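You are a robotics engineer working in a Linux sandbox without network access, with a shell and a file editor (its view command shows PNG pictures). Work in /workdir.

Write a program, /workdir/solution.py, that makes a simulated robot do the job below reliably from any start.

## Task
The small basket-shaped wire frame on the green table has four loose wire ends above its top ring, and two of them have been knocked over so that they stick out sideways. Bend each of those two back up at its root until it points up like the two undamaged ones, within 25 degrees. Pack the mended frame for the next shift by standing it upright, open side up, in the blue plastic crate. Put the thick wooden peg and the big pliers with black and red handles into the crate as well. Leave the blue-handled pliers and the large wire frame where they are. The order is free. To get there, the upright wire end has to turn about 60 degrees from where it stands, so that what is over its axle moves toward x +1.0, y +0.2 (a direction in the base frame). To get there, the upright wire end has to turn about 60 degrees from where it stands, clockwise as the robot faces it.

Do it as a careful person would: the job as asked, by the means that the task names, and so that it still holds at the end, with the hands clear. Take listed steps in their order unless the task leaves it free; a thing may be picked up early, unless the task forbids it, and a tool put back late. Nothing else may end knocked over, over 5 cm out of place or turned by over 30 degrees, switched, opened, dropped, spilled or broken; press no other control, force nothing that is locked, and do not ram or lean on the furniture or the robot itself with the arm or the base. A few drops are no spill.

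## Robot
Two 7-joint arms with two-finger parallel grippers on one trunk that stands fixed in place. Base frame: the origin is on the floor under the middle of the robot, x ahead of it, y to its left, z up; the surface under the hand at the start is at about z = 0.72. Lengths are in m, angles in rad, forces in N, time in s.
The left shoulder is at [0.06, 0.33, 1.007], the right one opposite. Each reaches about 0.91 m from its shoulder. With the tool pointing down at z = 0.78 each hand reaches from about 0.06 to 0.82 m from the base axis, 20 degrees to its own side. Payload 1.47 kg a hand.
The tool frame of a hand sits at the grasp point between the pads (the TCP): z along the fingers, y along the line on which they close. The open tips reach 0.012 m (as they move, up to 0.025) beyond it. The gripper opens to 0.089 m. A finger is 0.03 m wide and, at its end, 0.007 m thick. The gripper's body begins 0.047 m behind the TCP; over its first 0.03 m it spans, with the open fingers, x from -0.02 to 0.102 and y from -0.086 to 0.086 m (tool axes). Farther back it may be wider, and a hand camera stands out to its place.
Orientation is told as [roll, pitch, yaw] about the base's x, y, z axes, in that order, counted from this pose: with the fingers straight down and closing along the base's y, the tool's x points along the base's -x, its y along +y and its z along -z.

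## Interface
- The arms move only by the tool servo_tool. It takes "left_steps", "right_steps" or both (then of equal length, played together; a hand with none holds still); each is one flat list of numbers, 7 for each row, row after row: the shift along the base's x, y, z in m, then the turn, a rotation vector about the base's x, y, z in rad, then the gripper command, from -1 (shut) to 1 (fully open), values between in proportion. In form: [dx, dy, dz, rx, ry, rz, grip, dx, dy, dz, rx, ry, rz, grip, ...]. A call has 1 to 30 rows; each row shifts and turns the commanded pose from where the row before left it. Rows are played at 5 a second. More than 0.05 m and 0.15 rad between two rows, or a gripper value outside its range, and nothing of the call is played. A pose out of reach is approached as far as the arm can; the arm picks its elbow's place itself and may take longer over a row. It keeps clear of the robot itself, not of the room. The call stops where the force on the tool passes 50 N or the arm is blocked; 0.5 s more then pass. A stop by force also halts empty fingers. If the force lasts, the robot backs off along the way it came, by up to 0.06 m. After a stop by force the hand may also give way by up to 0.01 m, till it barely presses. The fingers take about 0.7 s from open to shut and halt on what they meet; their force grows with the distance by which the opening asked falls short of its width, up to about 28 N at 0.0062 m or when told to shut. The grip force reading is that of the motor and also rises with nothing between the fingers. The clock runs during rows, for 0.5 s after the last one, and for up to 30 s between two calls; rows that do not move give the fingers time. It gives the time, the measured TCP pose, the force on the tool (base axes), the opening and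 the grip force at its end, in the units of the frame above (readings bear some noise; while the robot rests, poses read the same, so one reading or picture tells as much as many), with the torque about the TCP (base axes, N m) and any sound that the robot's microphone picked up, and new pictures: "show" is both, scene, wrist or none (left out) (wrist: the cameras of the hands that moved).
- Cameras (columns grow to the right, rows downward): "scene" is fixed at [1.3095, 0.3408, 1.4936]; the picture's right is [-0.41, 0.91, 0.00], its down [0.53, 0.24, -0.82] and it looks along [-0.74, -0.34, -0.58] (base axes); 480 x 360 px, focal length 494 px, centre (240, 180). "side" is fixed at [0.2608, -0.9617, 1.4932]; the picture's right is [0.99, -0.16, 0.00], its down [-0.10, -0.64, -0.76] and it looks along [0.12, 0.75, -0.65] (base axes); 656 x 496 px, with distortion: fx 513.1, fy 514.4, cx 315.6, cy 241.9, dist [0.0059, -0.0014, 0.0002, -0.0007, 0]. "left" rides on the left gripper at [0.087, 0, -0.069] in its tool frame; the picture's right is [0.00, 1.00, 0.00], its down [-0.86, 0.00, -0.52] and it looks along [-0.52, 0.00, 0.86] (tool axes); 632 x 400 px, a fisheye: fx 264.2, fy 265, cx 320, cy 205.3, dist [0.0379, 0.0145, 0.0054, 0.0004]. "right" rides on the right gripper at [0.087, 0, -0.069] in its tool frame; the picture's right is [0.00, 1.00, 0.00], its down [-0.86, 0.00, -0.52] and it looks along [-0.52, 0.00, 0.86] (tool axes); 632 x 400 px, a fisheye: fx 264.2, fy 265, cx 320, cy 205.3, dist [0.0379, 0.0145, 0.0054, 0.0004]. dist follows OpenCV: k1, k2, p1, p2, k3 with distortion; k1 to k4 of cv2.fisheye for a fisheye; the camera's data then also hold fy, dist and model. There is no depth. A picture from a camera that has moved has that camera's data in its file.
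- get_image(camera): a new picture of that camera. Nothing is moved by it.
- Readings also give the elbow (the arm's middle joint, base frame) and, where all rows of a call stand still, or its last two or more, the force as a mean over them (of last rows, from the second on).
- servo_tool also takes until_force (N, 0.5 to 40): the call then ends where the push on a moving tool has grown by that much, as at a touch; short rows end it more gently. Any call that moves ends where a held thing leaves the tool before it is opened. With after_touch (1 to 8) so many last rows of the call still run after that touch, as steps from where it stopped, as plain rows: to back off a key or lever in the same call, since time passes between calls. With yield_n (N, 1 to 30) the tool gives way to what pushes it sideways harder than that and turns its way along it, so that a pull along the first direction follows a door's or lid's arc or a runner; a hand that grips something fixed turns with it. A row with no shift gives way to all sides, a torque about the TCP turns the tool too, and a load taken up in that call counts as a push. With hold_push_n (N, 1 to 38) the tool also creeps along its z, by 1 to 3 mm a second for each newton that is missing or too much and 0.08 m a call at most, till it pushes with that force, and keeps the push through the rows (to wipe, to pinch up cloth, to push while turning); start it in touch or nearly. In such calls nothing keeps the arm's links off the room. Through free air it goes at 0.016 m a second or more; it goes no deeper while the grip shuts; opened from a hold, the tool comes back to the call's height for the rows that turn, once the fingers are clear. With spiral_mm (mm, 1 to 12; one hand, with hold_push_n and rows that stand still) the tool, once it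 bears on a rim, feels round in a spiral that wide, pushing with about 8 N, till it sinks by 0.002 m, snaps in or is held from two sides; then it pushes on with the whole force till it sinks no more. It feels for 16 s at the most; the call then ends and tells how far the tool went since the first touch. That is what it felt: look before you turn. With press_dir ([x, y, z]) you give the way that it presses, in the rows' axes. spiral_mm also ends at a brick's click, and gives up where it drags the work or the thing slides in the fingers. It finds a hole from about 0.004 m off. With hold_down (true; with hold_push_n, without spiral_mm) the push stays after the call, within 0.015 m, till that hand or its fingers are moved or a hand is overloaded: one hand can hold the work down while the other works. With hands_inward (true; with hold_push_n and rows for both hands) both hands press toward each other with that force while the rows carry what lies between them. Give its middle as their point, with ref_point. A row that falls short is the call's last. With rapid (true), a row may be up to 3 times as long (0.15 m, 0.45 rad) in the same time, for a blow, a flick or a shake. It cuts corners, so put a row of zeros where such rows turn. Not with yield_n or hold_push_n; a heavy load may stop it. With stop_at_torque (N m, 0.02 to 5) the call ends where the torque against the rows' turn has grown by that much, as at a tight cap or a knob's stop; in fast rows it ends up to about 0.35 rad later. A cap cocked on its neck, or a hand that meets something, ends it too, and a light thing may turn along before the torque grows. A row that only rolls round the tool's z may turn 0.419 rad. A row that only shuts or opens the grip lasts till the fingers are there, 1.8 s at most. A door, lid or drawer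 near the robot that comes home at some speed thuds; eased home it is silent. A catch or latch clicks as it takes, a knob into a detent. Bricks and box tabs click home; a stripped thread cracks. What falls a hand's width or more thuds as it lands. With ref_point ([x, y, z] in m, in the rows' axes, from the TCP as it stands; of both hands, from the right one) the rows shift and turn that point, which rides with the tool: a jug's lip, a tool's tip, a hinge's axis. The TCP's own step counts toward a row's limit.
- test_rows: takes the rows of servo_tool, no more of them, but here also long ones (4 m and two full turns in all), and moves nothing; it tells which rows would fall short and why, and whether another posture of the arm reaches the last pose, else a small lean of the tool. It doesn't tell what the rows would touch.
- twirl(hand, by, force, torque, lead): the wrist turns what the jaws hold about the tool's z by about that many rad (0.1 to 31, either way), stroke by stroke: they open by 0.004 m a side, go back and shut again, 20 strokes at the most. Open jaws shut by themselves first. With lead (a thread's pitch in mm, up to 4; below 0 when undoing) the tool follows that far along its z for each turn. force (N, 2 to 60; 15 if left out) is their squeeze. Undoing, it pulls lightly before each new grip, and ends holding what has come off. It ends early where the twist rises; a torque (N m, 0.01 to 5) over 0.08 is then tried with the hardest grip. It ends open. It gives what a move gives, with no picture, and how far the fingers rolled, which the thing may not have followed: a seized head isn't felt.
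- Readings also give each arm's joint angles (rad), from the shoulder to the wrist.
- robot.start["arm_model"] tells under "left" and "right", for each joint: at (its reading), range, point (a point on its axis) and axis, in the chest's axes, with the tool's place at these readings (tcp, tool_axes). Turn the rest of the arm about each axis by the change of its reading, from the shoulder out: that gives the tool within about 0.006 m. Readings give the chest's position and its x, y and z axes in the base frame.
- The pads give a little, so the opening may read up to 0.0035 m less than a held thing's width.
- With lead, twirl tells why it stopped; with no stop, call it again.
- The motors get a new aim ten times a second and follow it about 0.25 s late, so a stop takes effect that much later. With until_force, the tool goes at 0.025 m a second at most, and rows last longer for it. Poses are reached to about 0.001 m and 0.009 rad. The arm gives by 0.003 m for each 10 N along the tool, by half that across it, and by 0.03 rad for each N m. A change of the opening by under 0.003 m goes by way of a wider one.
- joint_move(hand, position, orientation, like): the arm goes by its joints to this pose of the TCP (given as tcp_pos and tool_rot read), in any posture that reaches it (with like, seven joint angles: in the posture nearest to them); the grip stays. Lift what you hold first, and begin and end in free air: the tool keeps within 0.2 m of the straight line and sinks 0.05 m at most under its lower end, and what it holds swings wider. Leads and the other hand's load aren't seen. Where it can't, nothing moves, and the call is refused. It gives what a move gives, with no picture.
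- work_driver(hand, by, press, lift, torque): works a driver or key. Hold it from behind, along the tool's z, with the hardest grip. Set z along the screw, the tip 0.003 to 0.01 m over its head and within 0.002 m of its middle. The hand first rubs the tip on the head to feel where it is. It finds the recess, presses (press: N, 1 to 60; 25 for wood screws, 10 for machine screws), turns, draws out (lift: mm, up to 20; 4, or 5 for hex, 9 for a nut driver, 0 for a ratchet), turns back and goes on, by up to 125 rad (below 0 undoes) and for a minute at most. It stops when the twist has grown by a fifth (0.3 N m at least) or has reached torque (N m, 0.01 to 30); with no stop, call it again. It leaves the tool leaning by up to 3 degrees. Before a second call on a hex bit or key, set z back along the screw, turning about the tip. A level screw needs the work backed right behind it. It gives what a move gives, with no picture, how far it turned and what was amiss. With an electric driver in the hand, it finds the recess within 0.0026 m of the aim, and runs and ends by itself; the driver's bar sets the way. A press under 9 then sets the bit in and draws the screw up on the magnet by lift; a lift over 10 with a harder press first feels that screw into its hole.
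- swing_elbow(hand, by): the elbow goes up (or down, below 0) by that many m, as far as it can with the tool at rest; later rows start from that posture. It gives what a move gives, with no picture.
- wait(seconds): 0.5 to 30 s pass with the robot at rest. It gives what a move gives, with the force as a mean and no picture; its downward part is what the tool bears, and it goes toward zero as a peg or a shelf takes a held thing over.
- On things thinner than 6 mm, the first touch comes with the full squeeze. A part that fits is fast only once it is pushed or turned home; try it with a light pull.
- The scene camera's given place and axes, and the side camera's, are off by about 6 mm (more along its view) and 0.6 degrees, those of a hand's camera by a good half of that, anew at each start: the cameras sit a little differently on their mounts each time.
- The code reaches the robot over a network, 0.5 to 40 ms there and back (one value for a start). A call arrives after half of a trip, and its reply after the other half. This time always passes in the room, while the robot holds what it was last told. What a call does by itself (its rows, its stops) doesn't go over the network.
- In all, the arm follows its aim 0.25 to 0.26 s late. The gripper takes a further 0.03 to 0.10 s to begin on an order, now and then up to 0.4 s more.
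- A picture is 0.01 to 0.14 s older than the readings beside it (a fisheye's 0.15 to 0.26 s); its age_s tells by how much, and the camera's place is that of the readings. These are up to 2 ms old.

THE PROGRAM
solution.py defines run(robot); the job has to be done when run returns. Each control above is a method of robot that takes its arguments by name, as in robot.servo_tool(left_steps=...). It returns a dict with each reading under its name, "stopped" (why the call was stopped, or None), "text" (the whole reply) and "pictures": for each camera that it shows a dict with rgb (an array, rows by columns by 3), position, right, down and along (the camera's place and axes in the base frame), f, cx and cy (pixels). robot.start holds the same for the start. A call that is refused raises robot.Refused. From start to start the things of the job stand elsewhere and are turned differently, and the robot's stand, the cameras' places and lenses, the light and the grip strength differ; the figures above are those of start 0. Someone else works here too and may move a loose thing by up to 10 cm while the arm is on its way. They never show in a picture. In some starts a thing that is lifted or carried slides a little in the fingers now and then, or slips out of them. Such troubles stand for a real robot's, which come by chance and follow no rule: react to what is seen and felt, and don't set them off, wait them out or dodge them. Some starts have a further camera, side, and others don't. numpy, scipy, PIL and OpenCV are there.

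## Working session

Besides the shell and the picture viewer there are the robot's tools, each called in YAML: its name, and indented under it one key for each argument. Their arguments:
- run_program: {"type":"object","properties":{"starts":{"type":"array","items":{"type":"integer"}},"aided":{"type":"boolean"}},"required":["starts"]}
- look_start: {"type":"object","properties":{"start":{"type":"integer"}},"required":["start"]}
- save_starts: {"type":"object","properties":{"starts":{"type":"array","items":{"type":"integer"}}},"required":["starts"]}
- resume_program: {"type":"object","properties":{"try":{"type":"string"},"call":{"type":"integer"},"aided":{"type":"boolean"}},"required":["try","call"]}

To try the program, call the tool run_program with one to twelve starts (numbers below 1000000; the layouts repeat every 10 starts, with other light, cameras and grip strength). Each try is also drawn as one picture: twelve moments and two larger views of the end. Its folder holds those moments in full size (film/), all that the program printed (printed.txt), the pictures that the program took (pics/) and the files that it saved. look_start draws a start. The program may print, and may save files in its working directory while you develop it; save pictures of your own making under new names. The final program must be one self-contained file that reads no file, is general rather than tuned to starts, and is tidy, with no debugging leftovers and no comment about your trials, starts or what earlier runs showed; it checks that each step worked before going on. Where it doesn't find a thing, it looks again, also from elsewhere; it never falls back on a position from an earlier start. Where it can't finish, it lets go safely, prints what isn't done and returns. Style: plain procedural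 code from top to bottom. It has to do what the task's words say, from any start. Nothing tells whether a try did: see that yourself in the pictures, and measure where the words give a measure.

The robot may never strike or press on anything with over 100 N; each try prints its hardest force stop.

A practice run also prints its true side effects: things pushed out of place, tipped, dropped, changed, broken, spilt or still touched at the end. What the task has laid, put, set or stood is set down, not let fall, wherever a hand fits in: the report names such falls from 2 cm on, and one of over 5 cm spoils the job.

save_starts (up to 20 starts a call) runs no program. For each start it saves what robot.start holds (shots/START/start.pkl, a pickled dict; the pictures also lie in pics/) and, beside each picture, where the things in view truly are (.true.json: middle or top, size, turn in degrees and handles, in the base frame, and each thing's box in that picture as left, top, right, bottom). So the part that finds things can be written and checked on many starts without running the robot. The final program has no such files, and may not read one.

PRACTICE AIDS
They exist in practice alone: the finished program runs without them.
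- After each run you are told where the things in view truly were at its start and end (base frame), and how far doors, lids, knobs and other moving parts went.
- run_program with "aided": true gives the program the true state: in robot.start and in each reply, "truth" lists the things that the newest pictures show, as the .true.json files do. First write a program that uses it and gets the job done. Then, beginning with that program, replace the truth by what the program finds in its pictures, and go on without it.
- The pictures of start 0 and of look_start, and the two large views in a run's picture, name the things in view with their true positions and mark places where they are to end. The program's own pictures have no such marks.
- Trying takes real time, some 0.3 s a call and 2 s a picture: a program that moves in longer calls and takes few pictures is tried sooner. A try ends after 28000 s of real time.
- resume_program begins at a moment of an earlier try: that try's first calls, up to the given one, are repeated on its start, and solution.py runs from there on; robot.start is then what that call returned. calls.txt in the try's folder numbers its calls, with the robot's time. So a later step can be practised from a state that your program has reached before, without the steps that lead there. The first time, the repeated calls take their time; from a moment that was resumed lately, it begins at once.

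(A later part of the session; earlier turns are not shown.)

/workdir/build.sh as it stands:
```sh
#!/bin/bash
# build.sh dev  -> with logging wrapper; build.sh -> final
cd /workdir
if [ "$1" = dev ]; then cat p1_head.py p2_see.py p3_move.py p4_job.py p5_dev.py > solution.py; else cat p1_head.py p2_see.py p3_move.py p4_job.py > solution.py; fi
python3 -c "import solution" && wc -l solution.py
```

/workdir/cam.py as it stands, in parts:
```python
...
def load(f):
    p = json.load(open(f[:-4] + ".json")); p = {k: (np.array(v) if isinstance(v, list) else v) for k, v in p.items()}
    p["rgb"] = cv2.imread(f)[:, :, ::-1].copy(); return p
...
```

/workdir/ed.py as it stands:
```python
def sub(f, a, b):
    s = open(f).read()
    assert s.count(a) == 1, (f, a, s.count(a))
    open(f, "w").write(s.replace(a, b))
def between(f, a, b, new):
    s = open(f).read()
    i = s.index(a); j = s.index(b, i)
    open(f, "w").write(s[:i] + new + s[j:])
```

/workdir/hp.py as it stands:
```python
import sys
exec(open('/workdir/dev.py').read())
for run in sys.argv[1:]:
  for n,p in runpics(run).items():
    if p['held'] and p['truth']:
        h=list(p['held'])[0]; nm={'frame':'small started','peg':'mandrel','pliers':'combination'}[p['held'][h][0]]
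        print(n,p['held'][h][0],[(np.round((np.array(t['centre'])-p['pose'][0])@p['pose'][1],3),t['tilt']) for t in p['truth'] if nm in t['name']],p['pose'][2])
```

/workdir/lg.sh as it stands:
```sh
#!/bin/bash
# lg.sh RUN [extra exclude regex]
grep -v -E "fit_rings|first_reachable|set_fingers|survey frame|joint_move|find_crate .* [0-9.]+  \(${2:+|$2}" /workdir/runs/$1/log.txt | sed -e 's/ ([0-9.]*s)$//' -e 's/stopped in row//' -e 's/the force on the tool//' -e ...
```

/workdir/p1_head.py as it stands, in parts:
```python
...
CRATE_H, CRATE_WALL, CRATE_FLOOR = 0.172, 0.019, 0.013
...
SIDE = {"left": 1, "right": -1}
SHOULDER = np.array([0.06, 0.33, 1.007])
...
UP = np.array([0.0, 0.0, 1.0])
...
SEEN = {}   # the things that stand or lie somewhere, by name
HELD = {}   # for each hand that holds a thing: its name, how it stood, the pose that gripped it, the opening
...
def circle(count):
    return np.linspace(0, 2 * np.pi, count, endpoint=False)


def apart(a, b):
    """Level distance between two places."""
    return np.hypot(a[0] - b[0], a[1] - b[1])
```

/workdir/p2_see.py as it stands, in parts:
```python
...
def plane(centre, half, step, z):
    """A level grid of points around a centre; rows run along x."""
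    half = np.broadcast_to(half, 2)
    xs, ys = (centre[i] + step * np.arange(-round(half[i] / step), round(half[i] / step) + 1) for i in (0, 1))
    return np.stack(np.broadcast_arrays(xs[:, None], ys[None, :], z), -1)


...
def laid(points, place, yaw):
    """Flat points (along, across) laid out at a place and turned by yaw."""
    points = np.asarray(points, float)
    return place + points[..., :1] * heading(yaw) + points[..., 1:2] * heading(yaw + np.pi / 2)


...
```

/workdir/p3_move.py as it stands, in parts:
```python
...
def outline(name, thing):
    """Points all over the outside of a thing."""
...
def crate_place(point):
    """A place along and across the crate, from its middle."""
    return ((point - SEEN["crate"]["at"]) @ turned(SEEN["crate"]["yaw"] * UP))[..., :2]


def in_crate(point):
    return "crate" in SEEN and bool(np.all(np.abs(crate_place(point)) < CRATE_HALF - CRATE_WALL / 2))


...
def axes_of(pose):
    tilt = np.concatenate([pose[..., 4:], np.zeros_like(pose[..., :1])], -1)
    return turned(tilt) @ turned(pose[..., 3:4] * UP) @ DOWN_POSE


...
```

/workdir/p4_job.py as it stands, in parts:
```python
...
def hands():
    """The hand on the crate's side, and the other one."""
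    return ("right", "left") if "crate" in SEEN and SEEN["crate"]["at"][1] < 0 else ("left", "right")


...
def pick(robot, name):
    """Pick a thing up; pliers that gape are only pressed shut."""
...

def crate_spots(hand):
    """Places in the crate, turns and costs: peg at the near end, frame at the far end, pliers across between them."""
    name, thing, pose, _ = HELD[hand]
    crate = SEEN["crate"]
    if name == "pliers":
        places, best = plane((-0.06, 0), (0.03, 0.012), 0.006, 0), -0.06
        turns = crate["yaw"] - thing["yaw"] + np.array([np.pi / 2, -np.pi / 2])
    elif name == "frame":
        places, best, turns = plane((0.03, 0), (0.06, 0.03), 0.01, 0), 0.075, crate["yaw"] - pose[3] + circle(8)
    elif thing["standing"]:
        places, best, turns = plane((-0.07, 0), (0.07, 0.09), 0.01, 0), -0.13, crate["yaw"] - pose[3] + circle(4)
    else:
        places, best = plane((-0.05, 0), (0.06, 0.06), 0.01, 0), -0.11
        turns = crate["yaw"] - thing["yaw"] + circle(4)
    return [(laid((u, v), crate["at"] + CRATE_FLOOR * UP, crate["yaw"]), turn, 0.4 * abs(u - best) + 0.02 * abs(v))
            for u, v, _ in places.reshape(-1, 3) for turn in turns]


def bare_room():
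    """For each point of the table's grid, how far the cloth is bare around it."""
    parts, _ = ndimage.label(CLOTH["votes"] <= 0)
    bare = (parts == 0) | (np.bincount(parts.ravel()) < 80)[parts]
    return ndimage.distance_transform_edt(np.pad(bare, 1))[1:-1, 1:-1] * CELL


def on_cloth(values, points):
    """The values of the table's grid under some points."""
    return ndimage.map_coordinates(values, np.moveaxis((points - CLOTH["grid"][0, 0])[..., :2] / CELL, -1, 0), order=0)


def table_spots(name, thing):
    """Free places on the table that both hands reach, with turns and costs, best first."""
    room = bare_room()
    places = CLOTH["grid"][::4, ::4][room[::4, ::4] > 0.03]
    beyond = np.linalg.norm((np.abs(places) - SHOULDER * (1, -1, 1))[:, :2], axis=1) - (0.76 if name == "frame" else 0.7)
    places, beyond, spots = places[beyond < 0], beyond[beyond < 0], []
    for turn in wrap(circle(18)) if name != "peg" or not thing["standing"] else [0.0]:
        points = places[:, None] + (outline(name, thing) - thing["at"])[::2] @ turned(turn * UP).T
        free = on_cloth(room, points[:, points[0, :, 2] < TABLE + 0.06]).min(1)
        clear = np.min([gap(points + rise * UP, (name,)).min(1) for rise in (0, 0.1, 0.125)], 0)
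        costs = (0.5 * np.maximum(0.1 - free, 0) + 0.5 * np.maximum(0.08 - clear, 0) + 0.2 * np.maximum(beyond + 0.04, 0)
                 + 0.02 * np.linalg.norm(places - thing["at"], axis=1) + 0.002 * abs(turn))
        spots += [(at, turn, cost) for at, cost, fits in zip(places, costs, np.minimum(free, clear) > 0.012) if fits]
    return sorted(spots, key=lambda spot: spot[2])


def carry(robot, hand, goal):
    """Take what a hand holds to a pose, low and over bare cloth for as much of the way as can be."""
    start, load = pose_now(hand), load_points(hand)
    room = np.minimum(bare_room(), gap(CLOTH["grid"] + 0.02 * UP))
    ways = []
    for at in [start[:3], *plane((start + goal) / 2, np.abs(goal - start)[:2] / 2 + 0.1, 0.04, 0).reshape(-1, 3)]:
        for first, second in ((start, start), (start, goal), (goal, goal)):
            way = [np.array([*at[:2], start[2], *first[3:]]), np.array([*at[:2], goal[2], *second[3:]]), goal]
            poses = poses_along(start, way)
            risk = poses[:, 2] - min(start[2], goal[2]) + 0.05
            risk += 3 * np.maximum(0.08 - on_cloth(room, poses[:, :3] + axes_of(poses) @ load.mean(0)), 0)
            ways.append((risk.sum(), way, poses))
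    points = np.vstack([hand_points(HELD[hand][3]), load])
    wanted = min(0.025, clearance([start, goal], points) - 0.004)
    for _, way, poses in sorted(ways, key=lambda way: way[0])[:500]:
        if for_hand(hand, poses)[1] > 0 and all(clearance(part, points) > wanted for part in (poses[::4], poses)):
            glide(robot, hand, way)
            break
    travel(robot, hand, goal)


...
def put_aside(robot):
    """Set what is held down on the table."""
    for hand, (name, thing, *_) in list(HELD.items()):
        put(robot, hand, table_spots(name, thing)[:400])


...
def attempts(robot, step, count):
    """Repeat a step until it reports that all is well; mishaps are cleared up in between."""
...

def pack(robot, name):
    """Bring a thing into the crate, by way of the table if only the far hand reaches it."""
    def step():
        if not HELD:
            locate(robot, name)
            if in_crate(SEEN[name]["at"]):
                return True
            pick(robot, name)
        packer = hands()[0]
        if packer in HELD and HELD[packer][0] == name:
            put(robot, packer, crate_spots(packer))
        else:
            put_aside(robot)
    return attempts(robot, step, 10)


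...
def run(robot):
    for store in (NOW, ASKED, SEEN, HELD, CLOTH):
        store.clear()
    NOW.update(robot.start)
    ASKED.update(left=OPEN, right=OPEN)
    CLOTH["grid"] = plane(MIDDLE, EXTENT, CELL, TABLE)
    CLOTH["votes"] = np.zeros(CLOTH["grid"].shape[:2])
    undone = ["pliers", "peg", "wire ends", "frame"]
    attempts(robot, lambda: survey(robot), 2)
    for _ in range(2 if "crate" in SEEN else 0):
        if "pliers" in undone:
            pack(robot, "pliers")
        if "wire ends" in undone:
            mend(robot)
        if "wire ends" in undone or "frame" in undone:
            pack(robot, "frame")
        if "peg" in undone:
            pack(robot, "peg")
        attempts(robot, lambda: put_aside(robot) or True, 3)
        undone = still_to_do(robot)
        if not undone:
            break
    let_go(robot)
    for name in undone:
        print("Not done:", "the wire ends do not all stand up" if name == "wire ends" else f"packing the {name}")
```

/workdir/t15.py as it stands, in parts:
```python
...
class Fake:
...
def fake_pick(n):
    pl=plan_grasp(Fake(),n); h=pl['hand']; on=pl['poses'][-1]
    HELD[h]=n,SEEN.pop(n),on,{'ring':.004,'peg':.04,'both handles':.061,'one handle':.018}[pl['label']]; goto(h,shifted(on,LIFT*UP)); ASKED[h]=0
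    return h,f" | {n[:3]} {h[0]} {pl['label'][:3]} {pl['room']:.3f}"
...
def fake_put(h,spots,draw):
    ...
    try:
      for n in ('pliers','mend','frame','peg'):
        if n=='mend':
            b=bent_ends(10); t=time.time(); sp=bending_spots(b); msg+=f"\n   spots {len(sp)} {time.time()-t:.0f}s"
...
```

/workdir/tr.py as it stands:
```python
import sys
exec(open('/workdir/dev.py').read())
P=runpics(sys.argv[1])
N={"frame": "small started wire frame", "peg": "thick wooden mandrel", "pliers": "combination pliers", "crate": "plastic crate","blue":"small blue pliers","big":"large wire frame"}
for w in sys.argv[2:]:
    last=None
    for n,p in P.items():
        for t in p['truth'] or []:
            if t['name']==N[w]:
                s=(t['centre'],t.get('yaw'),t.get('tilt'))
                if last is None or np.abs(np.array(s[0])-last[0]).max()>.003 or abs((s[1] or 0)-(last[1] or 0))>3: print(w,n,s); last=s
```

View /workdir/v/m.png

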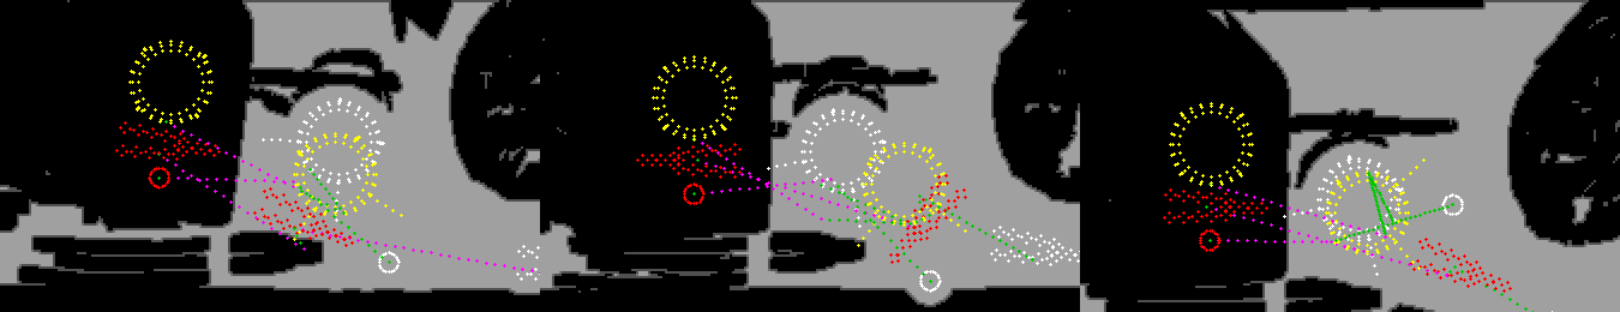

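```bash
cd /workdir && python3 - <<'E'
from ed import *
f = "p4_job.py"
sub(f, '''        spots += [(at, turn, cost) for at, cost, fits in zip(places, costs, np.minimum(free, clear) > 0.012) if fits]
''', '''        fits = np.minimum(free, clear) > (0.012 if name == "frame" else 0.022)
        spots += [(at, turn, cost) for at, cost in zip(places[fits], costs[fits])]
''')
sub(f, '''def pack(robot, name):''', '''def clear_relay(robot):
    """Move the peg away if it crowds the place where the pliers can change hands."""
    put_aside(robot)
    if not {"peg", "pliers"} <= set(SEEN) or apart(SEEN["pliers"]["at"], SHOULDER * (1, SIDE[hands()[0]], 1)) < 0.72:
        return True
    cramped = table_spots("pliers", SEEN["pliers"])
    peg = SEEN.pop("peg")
    roomy = table_spots("pliers", SEEN["pliers"])
    SEEN["peg"] = peg
    if roomy and (not cramped or cramped[0][2] > roomy[0][2] + 0.019):
        locate(robot, "peg")
        spots = [spot for spot in table_spots("peg", SEEN["peg"]) if apart(spot[0], roomy[0][0]) > 0.18]
        if spots:
            pick(robot, "peg")
            put(robot, *HELD, spots)
    return True


def pack(robot, name):''')
sub(f, '''        if "pliers" in undone:
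            pack''', '''        if "pliers" in undone:
            attempts(robot, lambda: clear_relay(robot), 3)
            pack''')
sub("t15.py", "      for n in ('pliers','mend','frame','peg'):\n", """      def pick(robot,n):
        global msg; msg+=fake_pick(n)[1]
      def locate(*a): pass
      _put=put
      def put(robot,h,spots):
        global msg; globals()['put']=_put; msg+=fake_put(h,spots,draw)
      clear_relay(Fake()); put=_put
      for n in ('pliers','mend','frame','peg'):
""")
E
./build.sh dev && python3 t15.py 5 0 4 3 && python3 -c "
import cv2; im=cv2.imread('v/m.png'); cv2.imwrite('v/m.png',im[:260])"
```

```text
1341 solution.py
L5 | peg l peg 0.081 > [0.55 0.  ] r0.029 zmax 0.04 turn 0.0 0s | pli r one 0.023 > [ 0.43 -0.24] r0.052 zmax 0.04 turn 2.8 0s | pli l bot 0.065 > C[-0.06  0.01] r0.014 zmax 0.24 turn 0.4 0s
   spots 12 1s | fra r rin 0.011 > [ 0.57 -0.18] r0.001 zmax 0.04 turn 0.7 0s
   | fra l rin 0.009 > C[ 0.07 -0.  ] r0.025 zmax 0.22 turn 0.0 0s | peg l peg 0.037 > C[-0.13  0.  ] r0.009 zmax 0.24 turn 1.4 1s
L0 | pli r one 0.008 > [ 0.49 -0.22] r0.036 zmax 0.04 turn 2.1 0s | pli l bot 0.049 > C[-0.06  0.01] r0.014 zmax 0.24 turn 0.9 0s
   spots 12 1s | fra l rin 0.012 > [ 0.57 -0.18] r0.022 zmax 0.04 turn 0.7 0s
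   | fra l rin 0.009 > C[ 0.07 -0.  ] r0.025 zmax 0.22 turn 0.1 0s | peg l peg 0.162 > C[-0.13  0.  ] r0.009 zmax 0.24 turn 1.6 1s
L4 | pli r bot 0.026 > [ 0.39 -0.22] r0.028 zmax 0.04 turn 0.3 0s | pli l bot 0.027 > C[-0.06 -0.01] r0.014 zmax 0.24 turn 0.3 0s
   spots 12 1s | fra l rin 0.012 > [ 0.51 -0.02] r0.073 zmax 0.04 turn 2.1 0s
   | fra l rin 0.009 > C[0.07 0.  ] r0.025 zmax 0.22 turn 3.1 0s | peg l peg 0.035 > C[-0.13 -0.  ] r0.021 zmax 0.24 turn 3.1 1s
L3 | pli r one 0.032 > [ 0.41 -0.22] r0.055 zmax 0.04 turn 0.7 0s | pli l bot 0.042 > C[-0.06 -0.01] r0.014 zmax 0.24 turn 0.2 0s
   spots 12 2s | fra l rin 0.014 > [ 0.51 -0.02] r0.074 zmax 0.04 turn 2.1 0s
   | fra l rin 0.009 > C[ 0.07 -0.  ] r0.025 zmax 0.22 turn 3.1 0s | peg r peg 0.021 > [ 0.49 -0.16] r0.097 zmax 0.04 turn 0.0 0s | peg l peg 0.053 > C[-0.13  0.  ] r0.009 zmax 0.24 turn 1.6 1s
```

```bash
cd /workdir && python3 - <<'E'
from ed import *
f = "p4_job.py"
between(f, "def clear_relay(", "def pack(", '''def spots_for_peg_aside():
    """Where the peg can wait, if it crowds the place at which the pliers have to change hands."""
    if not {"peg", "pliers"} <= set(SEEN) or apart(SEEN["pliers"]["at"], SHOULDER * (1, SIDE[hands()[0]], 1)) < 0.72:
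        return []
    cramped = table_spots("pliers", SEEN["pliers"])
    peg = SEEN.pop("peg")
    roomy = table_spots("pliers", SEEN["pliers"])
    SEEN["peg"] = peg
    if not roomy or (cramped and cramped[0][2] < roomy[0][2] + 0.019):
        return []
    return [spot for spot in table_spots("peg", peg) if apart(spot[0], roomy[0][0]) > 0.18]


def shift_peg(robot, spots):
    if not HELD:
        locate(robot, "peg")
        pick(robot, "peg")
    put(robot, *HELD, spots)
    return True


''')
sub(f, '''            attempts(robot, lambda: clear_relay(robot), 3)
            pack(robot, "pliers")
''', '''            spots = spots_for_peg_aside()
            if spots:
                attempts(robot, lambda: shift_peg(robot, spots), 3)
            pack(robot, "pliers")
            if spots:   # it would be in the way of the frame next
                pack(robot, "peg")
''')
sub("t15.py", """      clear_relay(Fake()); put=_put
      for n in ('pliers','mend','frame','peg'):
""", """      sp=spots_for_peg_aside()
      if sp: shift_peg(Fake(),sp)
      put=_put
      for n in ('pliers','peg','mend','frame') if sp else ('pliers','mend','frame','peg'):
""")
E
./build.sh dev && python3 t15.py 5 0
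```

```text
1348 solution.py
L5 | peg l peg 0.081 > [0.55 0.  ] r0.029 zmax 0.04 turn 0.0 0s | pli r one 0.023 > [ 0.43 -0.24] r0.052 zmax 0.04 turn 2.8 0s | pli l bot 0.065 > C[-0.06  0.01] r0.014 zmax 0.24 turn 0.4 0s | peg l peg 0.026 > C[-0.13  0.  ] r0.009 zmax 0.24 turn 1.4 1s
   spots 12 2s | fra l rin 0.014 > [ 0.57 -0.18] r0.088 zmax 0.04 turn 0.7 0s
   | fra l rin 0.009 > C[0.08 0.  ] r0.016 zmax 0.22 turn 0.0 0s
L0 | pli r one 0.008 > [ 0.49 -0.22] r0.036 zmax 0.04 turn 2.1 0s | pli l bot 0.049 > C[-0.06  0.01] r0.014 zmax 0.24 turn 0.9 0s
   spots 12 1s | fra l rin 0.012 > [ 0.57 -0.18] r0.022 zmax 0.04 turn 0.7 0s
   | fra l rin 0.009 > C[ 0.07 -0.  ] r0.025 zmax 0.22 turn 0.1 0s | peg l peg 0.162 > C[-0.13  0.  ] r0.009 zmax 0.24 turn 1.6 1s
```

run_program:
  starts: [1,5,7]
  aided: true

```text
start 1: the program ran to its end; ended at 457 s after 250 calls; force stops 0; side effects: none; picture: runs/017_start1/film.png
truly, at the start (base frame, m): small started wire frame middle [0.64, 0.05, 0.77], turned 180.0 degrees; crate top [0.681, 0.359, 0.733], turned 180.0 degrees; thick wooden mandrel middle [0.737, -0.137, 0.78], turned -18.0 degrees; combination pliers middle [0.397, -0.518, 0.728], turned 86.0 degrees; small blue pliers middle [0.419, 0.1, 0.727], turned -85.0 degrees; pliers handle middle [0.443, 0.112, 0.726], turned to 6.0 degrees (shut 0.0, open 32.0); raised wire end tip middle [0.614, -0.393, 0.987], turned to -0.0 degrees (shut 0.0, open 178.0); raised wire end middle middle [0.595, -0.408, 0.977], turned to 0.0 degrees (shut 0.0, open 178.0)
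truly, at the end (base frame, m): small started wire frame middle [0.757, 0.37, 0.784], turned -59.0 degrees; crate top [0.681, 0.359, 0.733], turned 180.0 degrees; thick wooden mandrel middle [0.561, 0.357, 0.793], turned 76.0 degrees; combination pliers middle [0.615, 0.345, 0.741], turned -90.0 degrees; raised wire end middle [0.58, -0.417, 0.966], turned to -0.0 degrees (shut 0.0, open 178.0); raised wire end middle middle [0.595, -0.408, 0.977], turned to 0.0 degrees (shut 0.0, open 178.0); raised wire end tip middle [0.614, -0.393, 0.987], turned to -0.0 degrees (shut 0.0, open 178.0); long cut length of wire middle [0.37, 0.445, 0.721]; short cut length of wire middle [0.404, 0.41, 0.721]; middle cut length of wire middle [0.439, 0.43, 0.721]
truly, parts that move: pliers handle turns from 0 (shut) to 32 (open) degrees: 6 at the start, -0 to 6 on the way, -0 at the end; raised wire end tip turns from 0 (shut) to 178 (open) degrees: -0 at the start, -0 to -0 on the way, -0 at the end; raised wire end middle turns from 0 (shut) to 178 (open) degrees: 0 at the start, 0 to 0 on the way, 0 at the end; pliers handle turns from 0 (shut) to 32 (open) degrees: 1 at the start, 1 to 1 on the way, 1 at the end; pliers handle turns from 0 (shut) to 32 (open) degrees: 6 at the start, 6 to 6 on the way, 6 at the end; raised wire end turns from 0 (shut) to 178 (open) degrees: -0 at the start, -0 to -0 on the way, -0 at the end; upright wire end tip turns from 0 (shut) to 178 (open) degrees: -0 at the start, -0 to -0 on the way, -0 at the end; upright wire end middle turns from 0 (shut) to 178 (open) degrees: 0 at the start, -0.2 to 0.1 on the way, -0.2 at the end

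start 5: the program ran to its end; ended at 450 s after 245 calls; force stops 0; side effects: small pliers was pushed out of place; picture: runs/017_start5/film.png
truly, at the start (base frame, m): small started wire frame middle [0.66, -0.125, 0.77], turned 164.0 degrees; crate top [0.711, 0.233, 0.733], turned 173.0 degrees; thick wooden mandrel middle [0.415, -0.231, 0.78], turned -4.0 degrees; combination pliers middle [0.394, -0.612, 0.728], turned -94.0 degrees
truly, at the end (base frame, m): small started wire frame middle [0.789, 0.213, 0.784], turned -155.0 degrees; crate top [0.711, 0.233, 0.733], turned 173.0 degrees; thick wooden mandrel middle [0.577, 0.242, 0.793], turned 56.0 degrees; combination pliers middle [0.662, 0.25, 0.742], turned 84.0 degrees; raised wire end middle [0.58, -0.517, 0.966], turned to -0.0 degrees (shut 0.0, open 178.0); raised wire end middle middle [0.595, -0.508, 0.977], turned to 0.0 degrees (shut 0.0, open 178.0); raised wire end tip middle [0.614, -0.493, 0.987], turned to -0.0 degrees (shut 0.0, open 178.0); steel parts dish middle [0.43, 0.68, 0.741], turned 180.0 degrees; wire S-hook middle [0.51, 0.57, 0.722], turned -55.0 degrees
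truly, parts that move: pliers handle turns from 0 (shut) to 32 (open) degrees: 1 at the start, 0 to 5.7 on the way, 0 at the end; pliers handle turns from 0 (shut) to 32 (open) degrees: 6 at the start, 6 to 6 on the way, 6 at the end; pliers handle turns from 0 (shut) to 32 (open) degrees: 1 at the start, 1 to 1 on the way, 1 at the end; raised wire end turns from 0 (shut) to 178 (open) degrees: -0 at the start, -0 to -0 on the way, -0 at the end; raised wire end middle turns from 0 (shut) to 178 (open) degrees: 0 at the start, 0 to 0 on the way, 0 at the end; raised wire end tip turns from 0 (shut) to 178 (open) degrees: -0 at the start, -0 to -0 on the way, -0 at the end; short hooked wire end middle turns from 0 (shut) to 178 (open) degrees: 0 at the start, 0 to 0 on the way, 0 at the end; upright wire end turns from 0 (shut) to 178 (open) degrees: -60 at the start, -60 to -0 on the way, 0 at the end
Trouble: the peg slipped out of the fingers

start 7: the program ran to its end; ended at 454 s after 249 calls; force stops 0; side effects: none; picture: runs/017_start7/film.png
truly, at the start (base frame, m): small started wire frame middle [0.567, -0.018, 0.77], turned 172.0 degrees; crate top [0.631, 0.309, 0.733], turned 180.0 degrees; thick wooden mandrel middle [0.664, -0.195, 0.78], turned 72.0 degrees; combination pliers middle [0.346, -0.542, 0.728], turned -81.0 degrees
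truly, at the end (base frame, m): small started wire frame middle [0.707, 0.318, 0.784], turned -146.0 degrees; crate top [0.631, 0.309, 0.733], turned 180.0 degrees; thick wooden mandrel middle [0.503, 0.293, 0.793], turned 166.0 degrees; combination pliers middle [0.572, 0.285, 0.741], turned -87.0 degrees; raised wire end middle [0.53, -0.467, 0.966], turned to -0.0 degrees (shut 0.0, open 178.0); raised wire end middle middle [0.545, -0.458, 0.977], turned to 0.0 degrees (shut 0.0, open 178.0); raised wire end tip middle [0.564, -0.443, 0.987], turned to -0.0 degrees (shut 0.0, open 178.0); straight wire end tip middle [0.543, -0.348, 0.869], turned to -0.0 degrees (shut 0.0, open 178.0); steel parts dish middle [0.38, 0.73, 0.741], turned 180.0 degrees; long cut length of wire middle [0.32, 0.395, 0.721]; wire S-hook middle [0.46, 0.62, 0.722], turned -55.0 degrees; middle cut length of wire middle [0.389, 0.38, 0.721]; short cut length of wire middle [0.354, 0.36, 0.721]; upright wire end tip middle [0.645, 0.374, 0.9], turned to 0.0 degrees (shut 0.0, open 178.0)
truly, parts that move: pliers handle turns from 0 (shut) to 32 (open) degrees: 1 at the start, -0 to 6 on the way, -0 at the end; pliers handle turns from 0 (shut) to 32 (open) degrees: 1 at the start, 1 to 1 on the way, 1 at the end; pliers handle turns from 0 (shut) to 32 (open) degrees: 6 at the start, 6 to 6 on the way, 6 at the end; raised wire end turns from 0 (shut) to 178 (open) degrees: -0 at the start, -0 to -0 on the way, -0 at the end; raised wire end middle turns from 0 (shut) to 178 (open) degrees: 0 at the start, 0 to 0 on the way, 0 at the end; raised wire end tip turns from 0 (shut) to 178 (open) degrees: -0 at the start, -0 to -0 on the way, -0 at the end; short hooked wire end middle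 turns from 0 (shut) to 178 (open) degrees: 0 at the start, 0 to 0 on the way, 0 at the end; short hooked wire end tip turns from 0 (shut) to 178 (open) degrees: -0 at the start, -0 to -0 on the way, -0 at the end
```

```bash
cd /workdir
./lg.sh 017_start5 "confirm |find_crate" | head -40; python3 tr.py 017_start5 blue peg; for r in 017_start1 017_start5 017_start7; do python3 hp.py $r; ./lg.sh $r | grep "locate frame" | tail -1; done
```

```text
[20] #10 locate_crate crate [0.708 0.224] yaw -7 sc 0.97 | true [0.711, 0.233, 0.806] yaw 173.0
[29] #16 locate frame [ 0.66 -0.126 ] yaw 87 sc 0.94 leans [67 64 4 5] sure 0.17 | true [0.66, -0.125, 0.77] yaw 164.0
[31] #19 locate peg [ 0.421 -0.229 ] yaw 0 sc 0.90 standing | true [0.415, -0.231, 0.78] yaw -4.0
[32] #22 locate peg [ 0.42 -0.227 ] yaw 0 sc 0.90 standing | true [0.415, -0.231, 0.78] yaw -4.0
[32] #23 plan_grasp left peg [ 0.42 -0.23 0.81 3.53 0. -0. ] room 0.056
[44] #30 pick peg left w 0.0396 gf 27.6 F [1.0, 0.4, -1.3] M [0.03, 0.0, -0.03]
[50] #33 carry left w 0.0396 gf 28.5 F [-0.1, 0.2, 0.1] M [0.0, 0.01, -0.01]
[50] call 34 5 (left hand): touch [0.529, -0.0189, 0.8463] {F: [0.6, -0.7, 0.5] g: 28.1}
[56] #38 put left w 0.0887 gf 0.2 F [0.1, -0.7, -0.7] M [0.0, 0.02, 0.01]
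[70] #44 locate pliers [ 0.402 -0.616 ] yaw 266 sc 0.85 spread 0 | true [0.394, -0.612, 0.728] yaw -94.0
[70] #45 plan_grasp right one handle [ 0.38 -0.6 0.74 -1.52 0. 0. ] room 0.023
[94] #56 pick pliers right w 0.0173 gf 28.3 F [0.4, 0.3, -3.2] M [0.01, 0.08, 0.0]
[106] #60 carry right w 0.0173 gf 27.4 F [0.0, -0.5, -3.8] M [0.0, -0.05, 0.0]
[106] call 61 22 (right hand): touch [0.4525, -0.2474, 0.7489] {F: [-0.2, -0.1, -2.8] g: 27.9}
[115] #65 put right w 0.0887 gf 0.1 F [-0.5, 1.3, 0.1] M [0.02, 0.0, -0.04]
[128] #71 locate pliers [ 0.423 -0.239 ] yaw 104 sc 0.87 spread 3 | true [0.435, -0.231, 0.728] yaw 107.0
[128] #72 plan_grasp left both handles [ 0.43 -0.26 0.74 1.82 0. 0. ] room 0.071
[143] #80 pick pliers left w 0.0617 gf 28.3 F [0.3, 0.3, -3.3] M [-0.03, 0.03, 0.01]
[155] #84 carry left w 0.0617 gf 27.4 F [-0.3, 0.1, -3.9] M [-0.07, -0.02, -0.01]
[163] call 87 22 (left hand): touch [0.6509, 0.226, 0.7555] {F: [-0.2, 0.2, -1.8] g: 27.3}
[172] #91 put left w 0.0887 gf 0.1 F [-0.2, 0.0, 0.6] M [0.01, -0.01, -0.04]
[174] #94 locate pliers [0.651 0.246 0.733] yaw 83 sc 0.85 spread 0 | true [0.663, 0.25, 0.742] yaw 84.0
[177] #97 locate peg [ 0.522 -0.027 ] yaw 0 sc 0.92 standing | true [0.525, -0.021, 0.78] yaw -4.0
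[177] #98 plan_grasp left peg [ 0.52 -0.03 0.81 1.96 -0. -0. ] room 0.032
[189] #105 pick peg left w 0.0393 gf 27.5 F [0.0, -0.8, -1.5] M [0.01, -0.01, 0.0]
[201] #109 carry left w 0.0393 gf 27.8 F [0.5, 1.1, -0.8] M [0.02, 0.01, 0.01]
[201] call 111 11 (left hand): the held thing left the tool; the commanded pose is no [0.5791, 0.2392, 0.8961] {F: [-0.1, -0.9, -0.3] g: 22.3}
[208] put FAILED the peg slipped out of the fingers
[212] #117 locate peg [0.582 0.239 0.733] yaw 0 sc 0.94 standing | true [0.577, 0.241, 0.793] yaw 55.0 tilt 1
[228] #124 locate frame [ 0.658 -0.125 ] yaw 87 sc 0.92 leans [63 65 4 5] sure 0.29 | true [0.66, -0.125, 0.77] yaw 164.0
[228] #124 bending_spots 12 [(array([ 0.53, -0.2 , 0.72]), (-0.3490658503988655), (0.0036651222100569677))]
[228] #125 plan_grasp left ring [ 0.6 -0.06 0.81 0.73 -0.1 -0.09] room 0.010
[241] #133 pick frame left w 0.0052 gf 26.1 F [0.1, 0.8, -1.1] M [0.04, 0.06, 0.0]
[245] #136 carry left w 0.0052 gf 26.3 F [0.5, -0.8, -1.4] M [0.04, 0.05, 0.05]
[245] call 137 24 (left hand): touch [0.4993, -0.1222, 0.8035] {F: [-0.1, -0.1, 0.3] g: 26.0}
[255] #141 put left w 0.0886 gf 0.0 F [0.0, 0.4, 0.1] M [0.0, 0.0, -0.01]
[273] #149 locate frame [ 0.53 -0.2 0.72] yaw 67 sc 0.93 leans [64 65 4 5] sure 0.25 | true [0.532, -0.201, 0.77] yaw 144.0
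[296] #163 bend 1
[317] #172 locate frame [ 0.532 -0.198 ] yaw 67 sc 0.93 leans [63 1 4 5] sure 0.21 | true [0.534, -0.199, 0.77] yaw 144.0
[339] #184 bend 0
blue 3 ([0.419, 0.0, 0.727], -85.0, 0)
blue 71 ([0.457, 0.014, 0.727], -8.0, 0)
peg 3 ([0.415, -0.231, 0.78], -4.0, 0)
peg 44 ([0.525, -0.021, 0.78], -4.0, 0)
peg 110 ([0.574, 0.241, 1.024], 56.0, 1)
peg 117 ([0.577, 0.241, 0.793], 55.0, 1)
68 pliers [(array([-0.021, -0.009,  0.013]), 0)] 0.0615
170 frame [(array([-0.002, -0.081,  0.039]), 5)] 0.0051
225 peg [(array([0.003, 0.001, 0.031]), 0)] 0.0402
[453] #249 locate frame [0.758 0.372 0.733] yaw 45 sc 0.89 leans [ 4 3 5 10] sure 0.14 | true [0.757, 0.37, 0.784] yaw -59.0
85 pliers [(array([-0.025, -0.009,  0.013]), 1)] 0.0617
110 peg [(array([-0.005, -0.   ,  0.032]), 1)] 0.0393
217 frame [(array([0.   , 0.082, 0.038]), 5)] 0.005
[444] #244 locate frame [0.789 0.211 0.733] yaw 38 sc 0.84 leans [ 3 -1 1 4] sure 0.19 | true [0.789, 0.213, 0.784] yaw -155.0
71 pliers [(array([-0.023, -0.009,  0.013]), 0)] 0.0617
175 frame [(array([-0.001, -0.082,  0.039]), 6)] 0.0051
227 peg [(array([-0.003, -0.   ,  0.031]), 1)] 0.0401
[450] #248 locate frame [0.709 0.317 0.733] yaw 47 sc 0.83 leans [-4 -2 -4 3] sure 0.19 | true [0.707, 0.318, 0.784] yaw -146.0
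```

```bash
cd /workdir && python3 - <<'E'
from ed import *
f = "p4_job.py"
between(f, "def spots_for_peg_aside(", "def pack(", '''def peg_crowds_relay():
    """Whether the peg takes up the place on the table at which the pliers have to change hands."""
    if not {"peg", "pliers"} <= set(SEEN) or apart(SEEN["pliers"]["at"], SHOULDER * (1, SIDE[hands()[0]], 1)) < 0.72:
        return False
    cramped = table_spots("pliers", SEEN["pliers"])
    peg = SEEN.pop("peg")
    roomy = table_spots("pliers", SEEN["pliers"])
    SEEN["peg"] = peg
    return not cramped or cramped[0][2] > roomy[0][2] + 0.012


def packed(name):
    """Whether a thing is in the crate, and leaves the frame its place there."""
    if not in_crate(SEEN[name]["at"]):
        return False
    return ("frame" in SEEN and in_crate(SEEN["frame"]["at"])) or crate_place(outline(name, SEEN[name]))[:, 0].max() < 0.01


''')
sub(f, '''            if in_crate(SEEN[name]["at"]):
                return True
''', '''            if packed(name):
                return True
''')
between(f, '''            spots = spots_for_peg_aside()''', '''        if "wire ends" in undone:
            mend''', '''            if peg_crowds_relay():
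                pack(robot, "peg")
            pack(robot, "pliers")
''')
between(f, "def crate_spots(", "def bare_room(", '''def crate_spots(hand):
    """Places in the crate, turns and costs: peg in a near corner, frame at the far end, pliers across between them."""
    name, thing, pose, _ = HELD[hand]
    crate = SEEN["crate"]
    if name == "pliers":
        places, best = plane((-0.06, 0), (0.03, 0.018), 0.006, 0), (-0.06, 0)
        turns = crate["yaw"] - thing["yaw"] + np.array([np.pi / 2, -np.pi / 2])
    elif name == "frame":
        places, best, turns = plane((0.03, 0), (0.06, 0.03), 0.01, 0), (0.075, 0), crate["yaw"] - pose[3] + circle(8)
    elif thing["standing"]:
        places, best, turns = plane((-0.07, 0), (0.07, 0.09), 0.01, 0), (-0.13, 0.04), crate["yaw"] - pose[3] + circle(4)
    else:
        places, best = plane((-0.05, 0), (0.06, 0.06), 0.01, 0), (-0.11, 0)
        turns = crate["yaw"] - thing["yaw"] + circle(4)
    return [(laid((u, v), crate["at"] + CRATE_FLOOR * UP, crate["yaw"]), turn,
             0.4 * abs(u - best[0]) + 0.1 * abs(abs(v) - best[1])) for u, v, _ in places.reshape(-1, 3) for turn in turns]


''')
sub(f, '''            risk = poses[:, 2] - min(start[2], goal[2]) + 0.05
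            risk += 3 * np.maximum(0.08 - on_cloth(room, poses[:, :3] + axes_of(poses) @ load.mean(0)), 0)
            ways.append((risk.sum(), way, poses))
''', '''            height = poses[:, 2] - min(start[2], goal[2])
            free = on_cloth(room, poses[:, None, :3] + load[::3] @ np.swapaxes(axes_of(poses), 1, 2)).min(1)
            risk = 0.05 + height + 3 * np.maximum(0.06 - free, 0) + (height < 0.04) * (free < 0.008)
            ways.append((risk.sum(), way, poses))
''')
sub("t15.py", """      sp=spots_for_peg_aside()
      if sp: shift_peg(Fake(),sp)
      put=_put
      for n in ('pliers','peg','mend','frame') if sp else""", """      sp=peg_crowds_relay()
      put=_put
      for n in ('peg','pliers','mend','frame') if sp else""")
E
./build.sh dev && python3 t15.py 5 0 1 4 6 8
```

```text
1343 solution.py
L5 | peg l peg 0.081 > C[-0.1  -0.02] r0.023 zmax 0.24 turn 1.4 1s | pli r one 0.023 > [ 0.43 -0.24] r0.052 zmax 0.04 turn 2.8 0s FAILED no way for a hand to get there
L0 | peg l peg 0.123 > C[-0.1  -0.02] r0.023 zmax 0.24 turn 1.6 1s | pli r one 0.008 > [ 0.43 -0.26] r0.067 zmax 0.04 turn 0.0 0s FAILED no way for a hand to get there
L1 | pli r bot 0.018 > [ 0.49 -0.18] r0.060 zmax 0.04 turn 2.8 1s | pli l bot 0.060 > C[-0.06 -0.01] r0.014 zmax 0.24 turn 0.4 0s
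   spots 12 1s | fra l rin 0.012 > [ 0.53 -0.12] r0.083 zmax 0.04 turn 0.7 0s
   | fra l rin 0.009 > C[0.07 0.  ] r0.025 zmax 0.22 turn 0.3 0s | peg r peg 0.032 > [ 0.59 -0.06] r0.123 zmax 0.04 turn 0.0 0s | peg l peg 0.103 > C[-0.13  0.04] r0.009 zmax 0.24 turn 1.6 1s
L4 | pli r bot 0.026 > [ 0.39 -0.22] r0.028 zmax 0.04 turn 0.3 0s | pli l bot 0.027 > C[-0.06 -0.01] r0.014 zmax 0.24 turn 0.3 0s
   spots 12 1s | fra l rin 0.012 > [ 0.51 -0.02] r0.073 zmax 0.04 turn 2.1 0s
   | fra l rin 0.009 > C[0.07 0.  ] r0.025 zmax 0.22 turn 3.1 0s | peg l peg 0.035 > C[-0.13 -0.02] r0.021 zmax 0.24 turn 3.1 1s
L6 | pli l bot 0.035 > C[-0.06 -0.01] r0.014 zmax 0.24 turn 0.0 0s
   spots 12 1s | fra l rin 0.012 > [ 0.41 -0.16] r0.039 zmax 0.04 turn 0.3 0s
   | fra l rin 0.009 > C[ 0.07 -0.  ] r0.025 zmax 0.22 turn 0.7 0s | peg l peg 0.059 > C[-0.13 -0.04] r0.009 zmax 0.24 turn 1.6 1s
L8 | pli r bot 0.024 > [ 0.41 -0.22] r0.054 zmax 0.04 turn 0.0 0s | pli l bot 0.042 > C[-0.06 -0.01] r0.014 zmax 0.24 turn 0.6 0s
   spots 12 1s | fra l rin 0.012 > [ 0.49 -0.1 ] r0.038 zmax 0.04 turn 0.3 0s
   | fra l rin 0.009 > C[ 0.07 -0.  ] r0.025 zmax 0.22 turn 1.8 0s | peg l peg 0.152 > C[-0.13 -0.04] r0.009 zmax 0.24 turn 1.6 1s
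```

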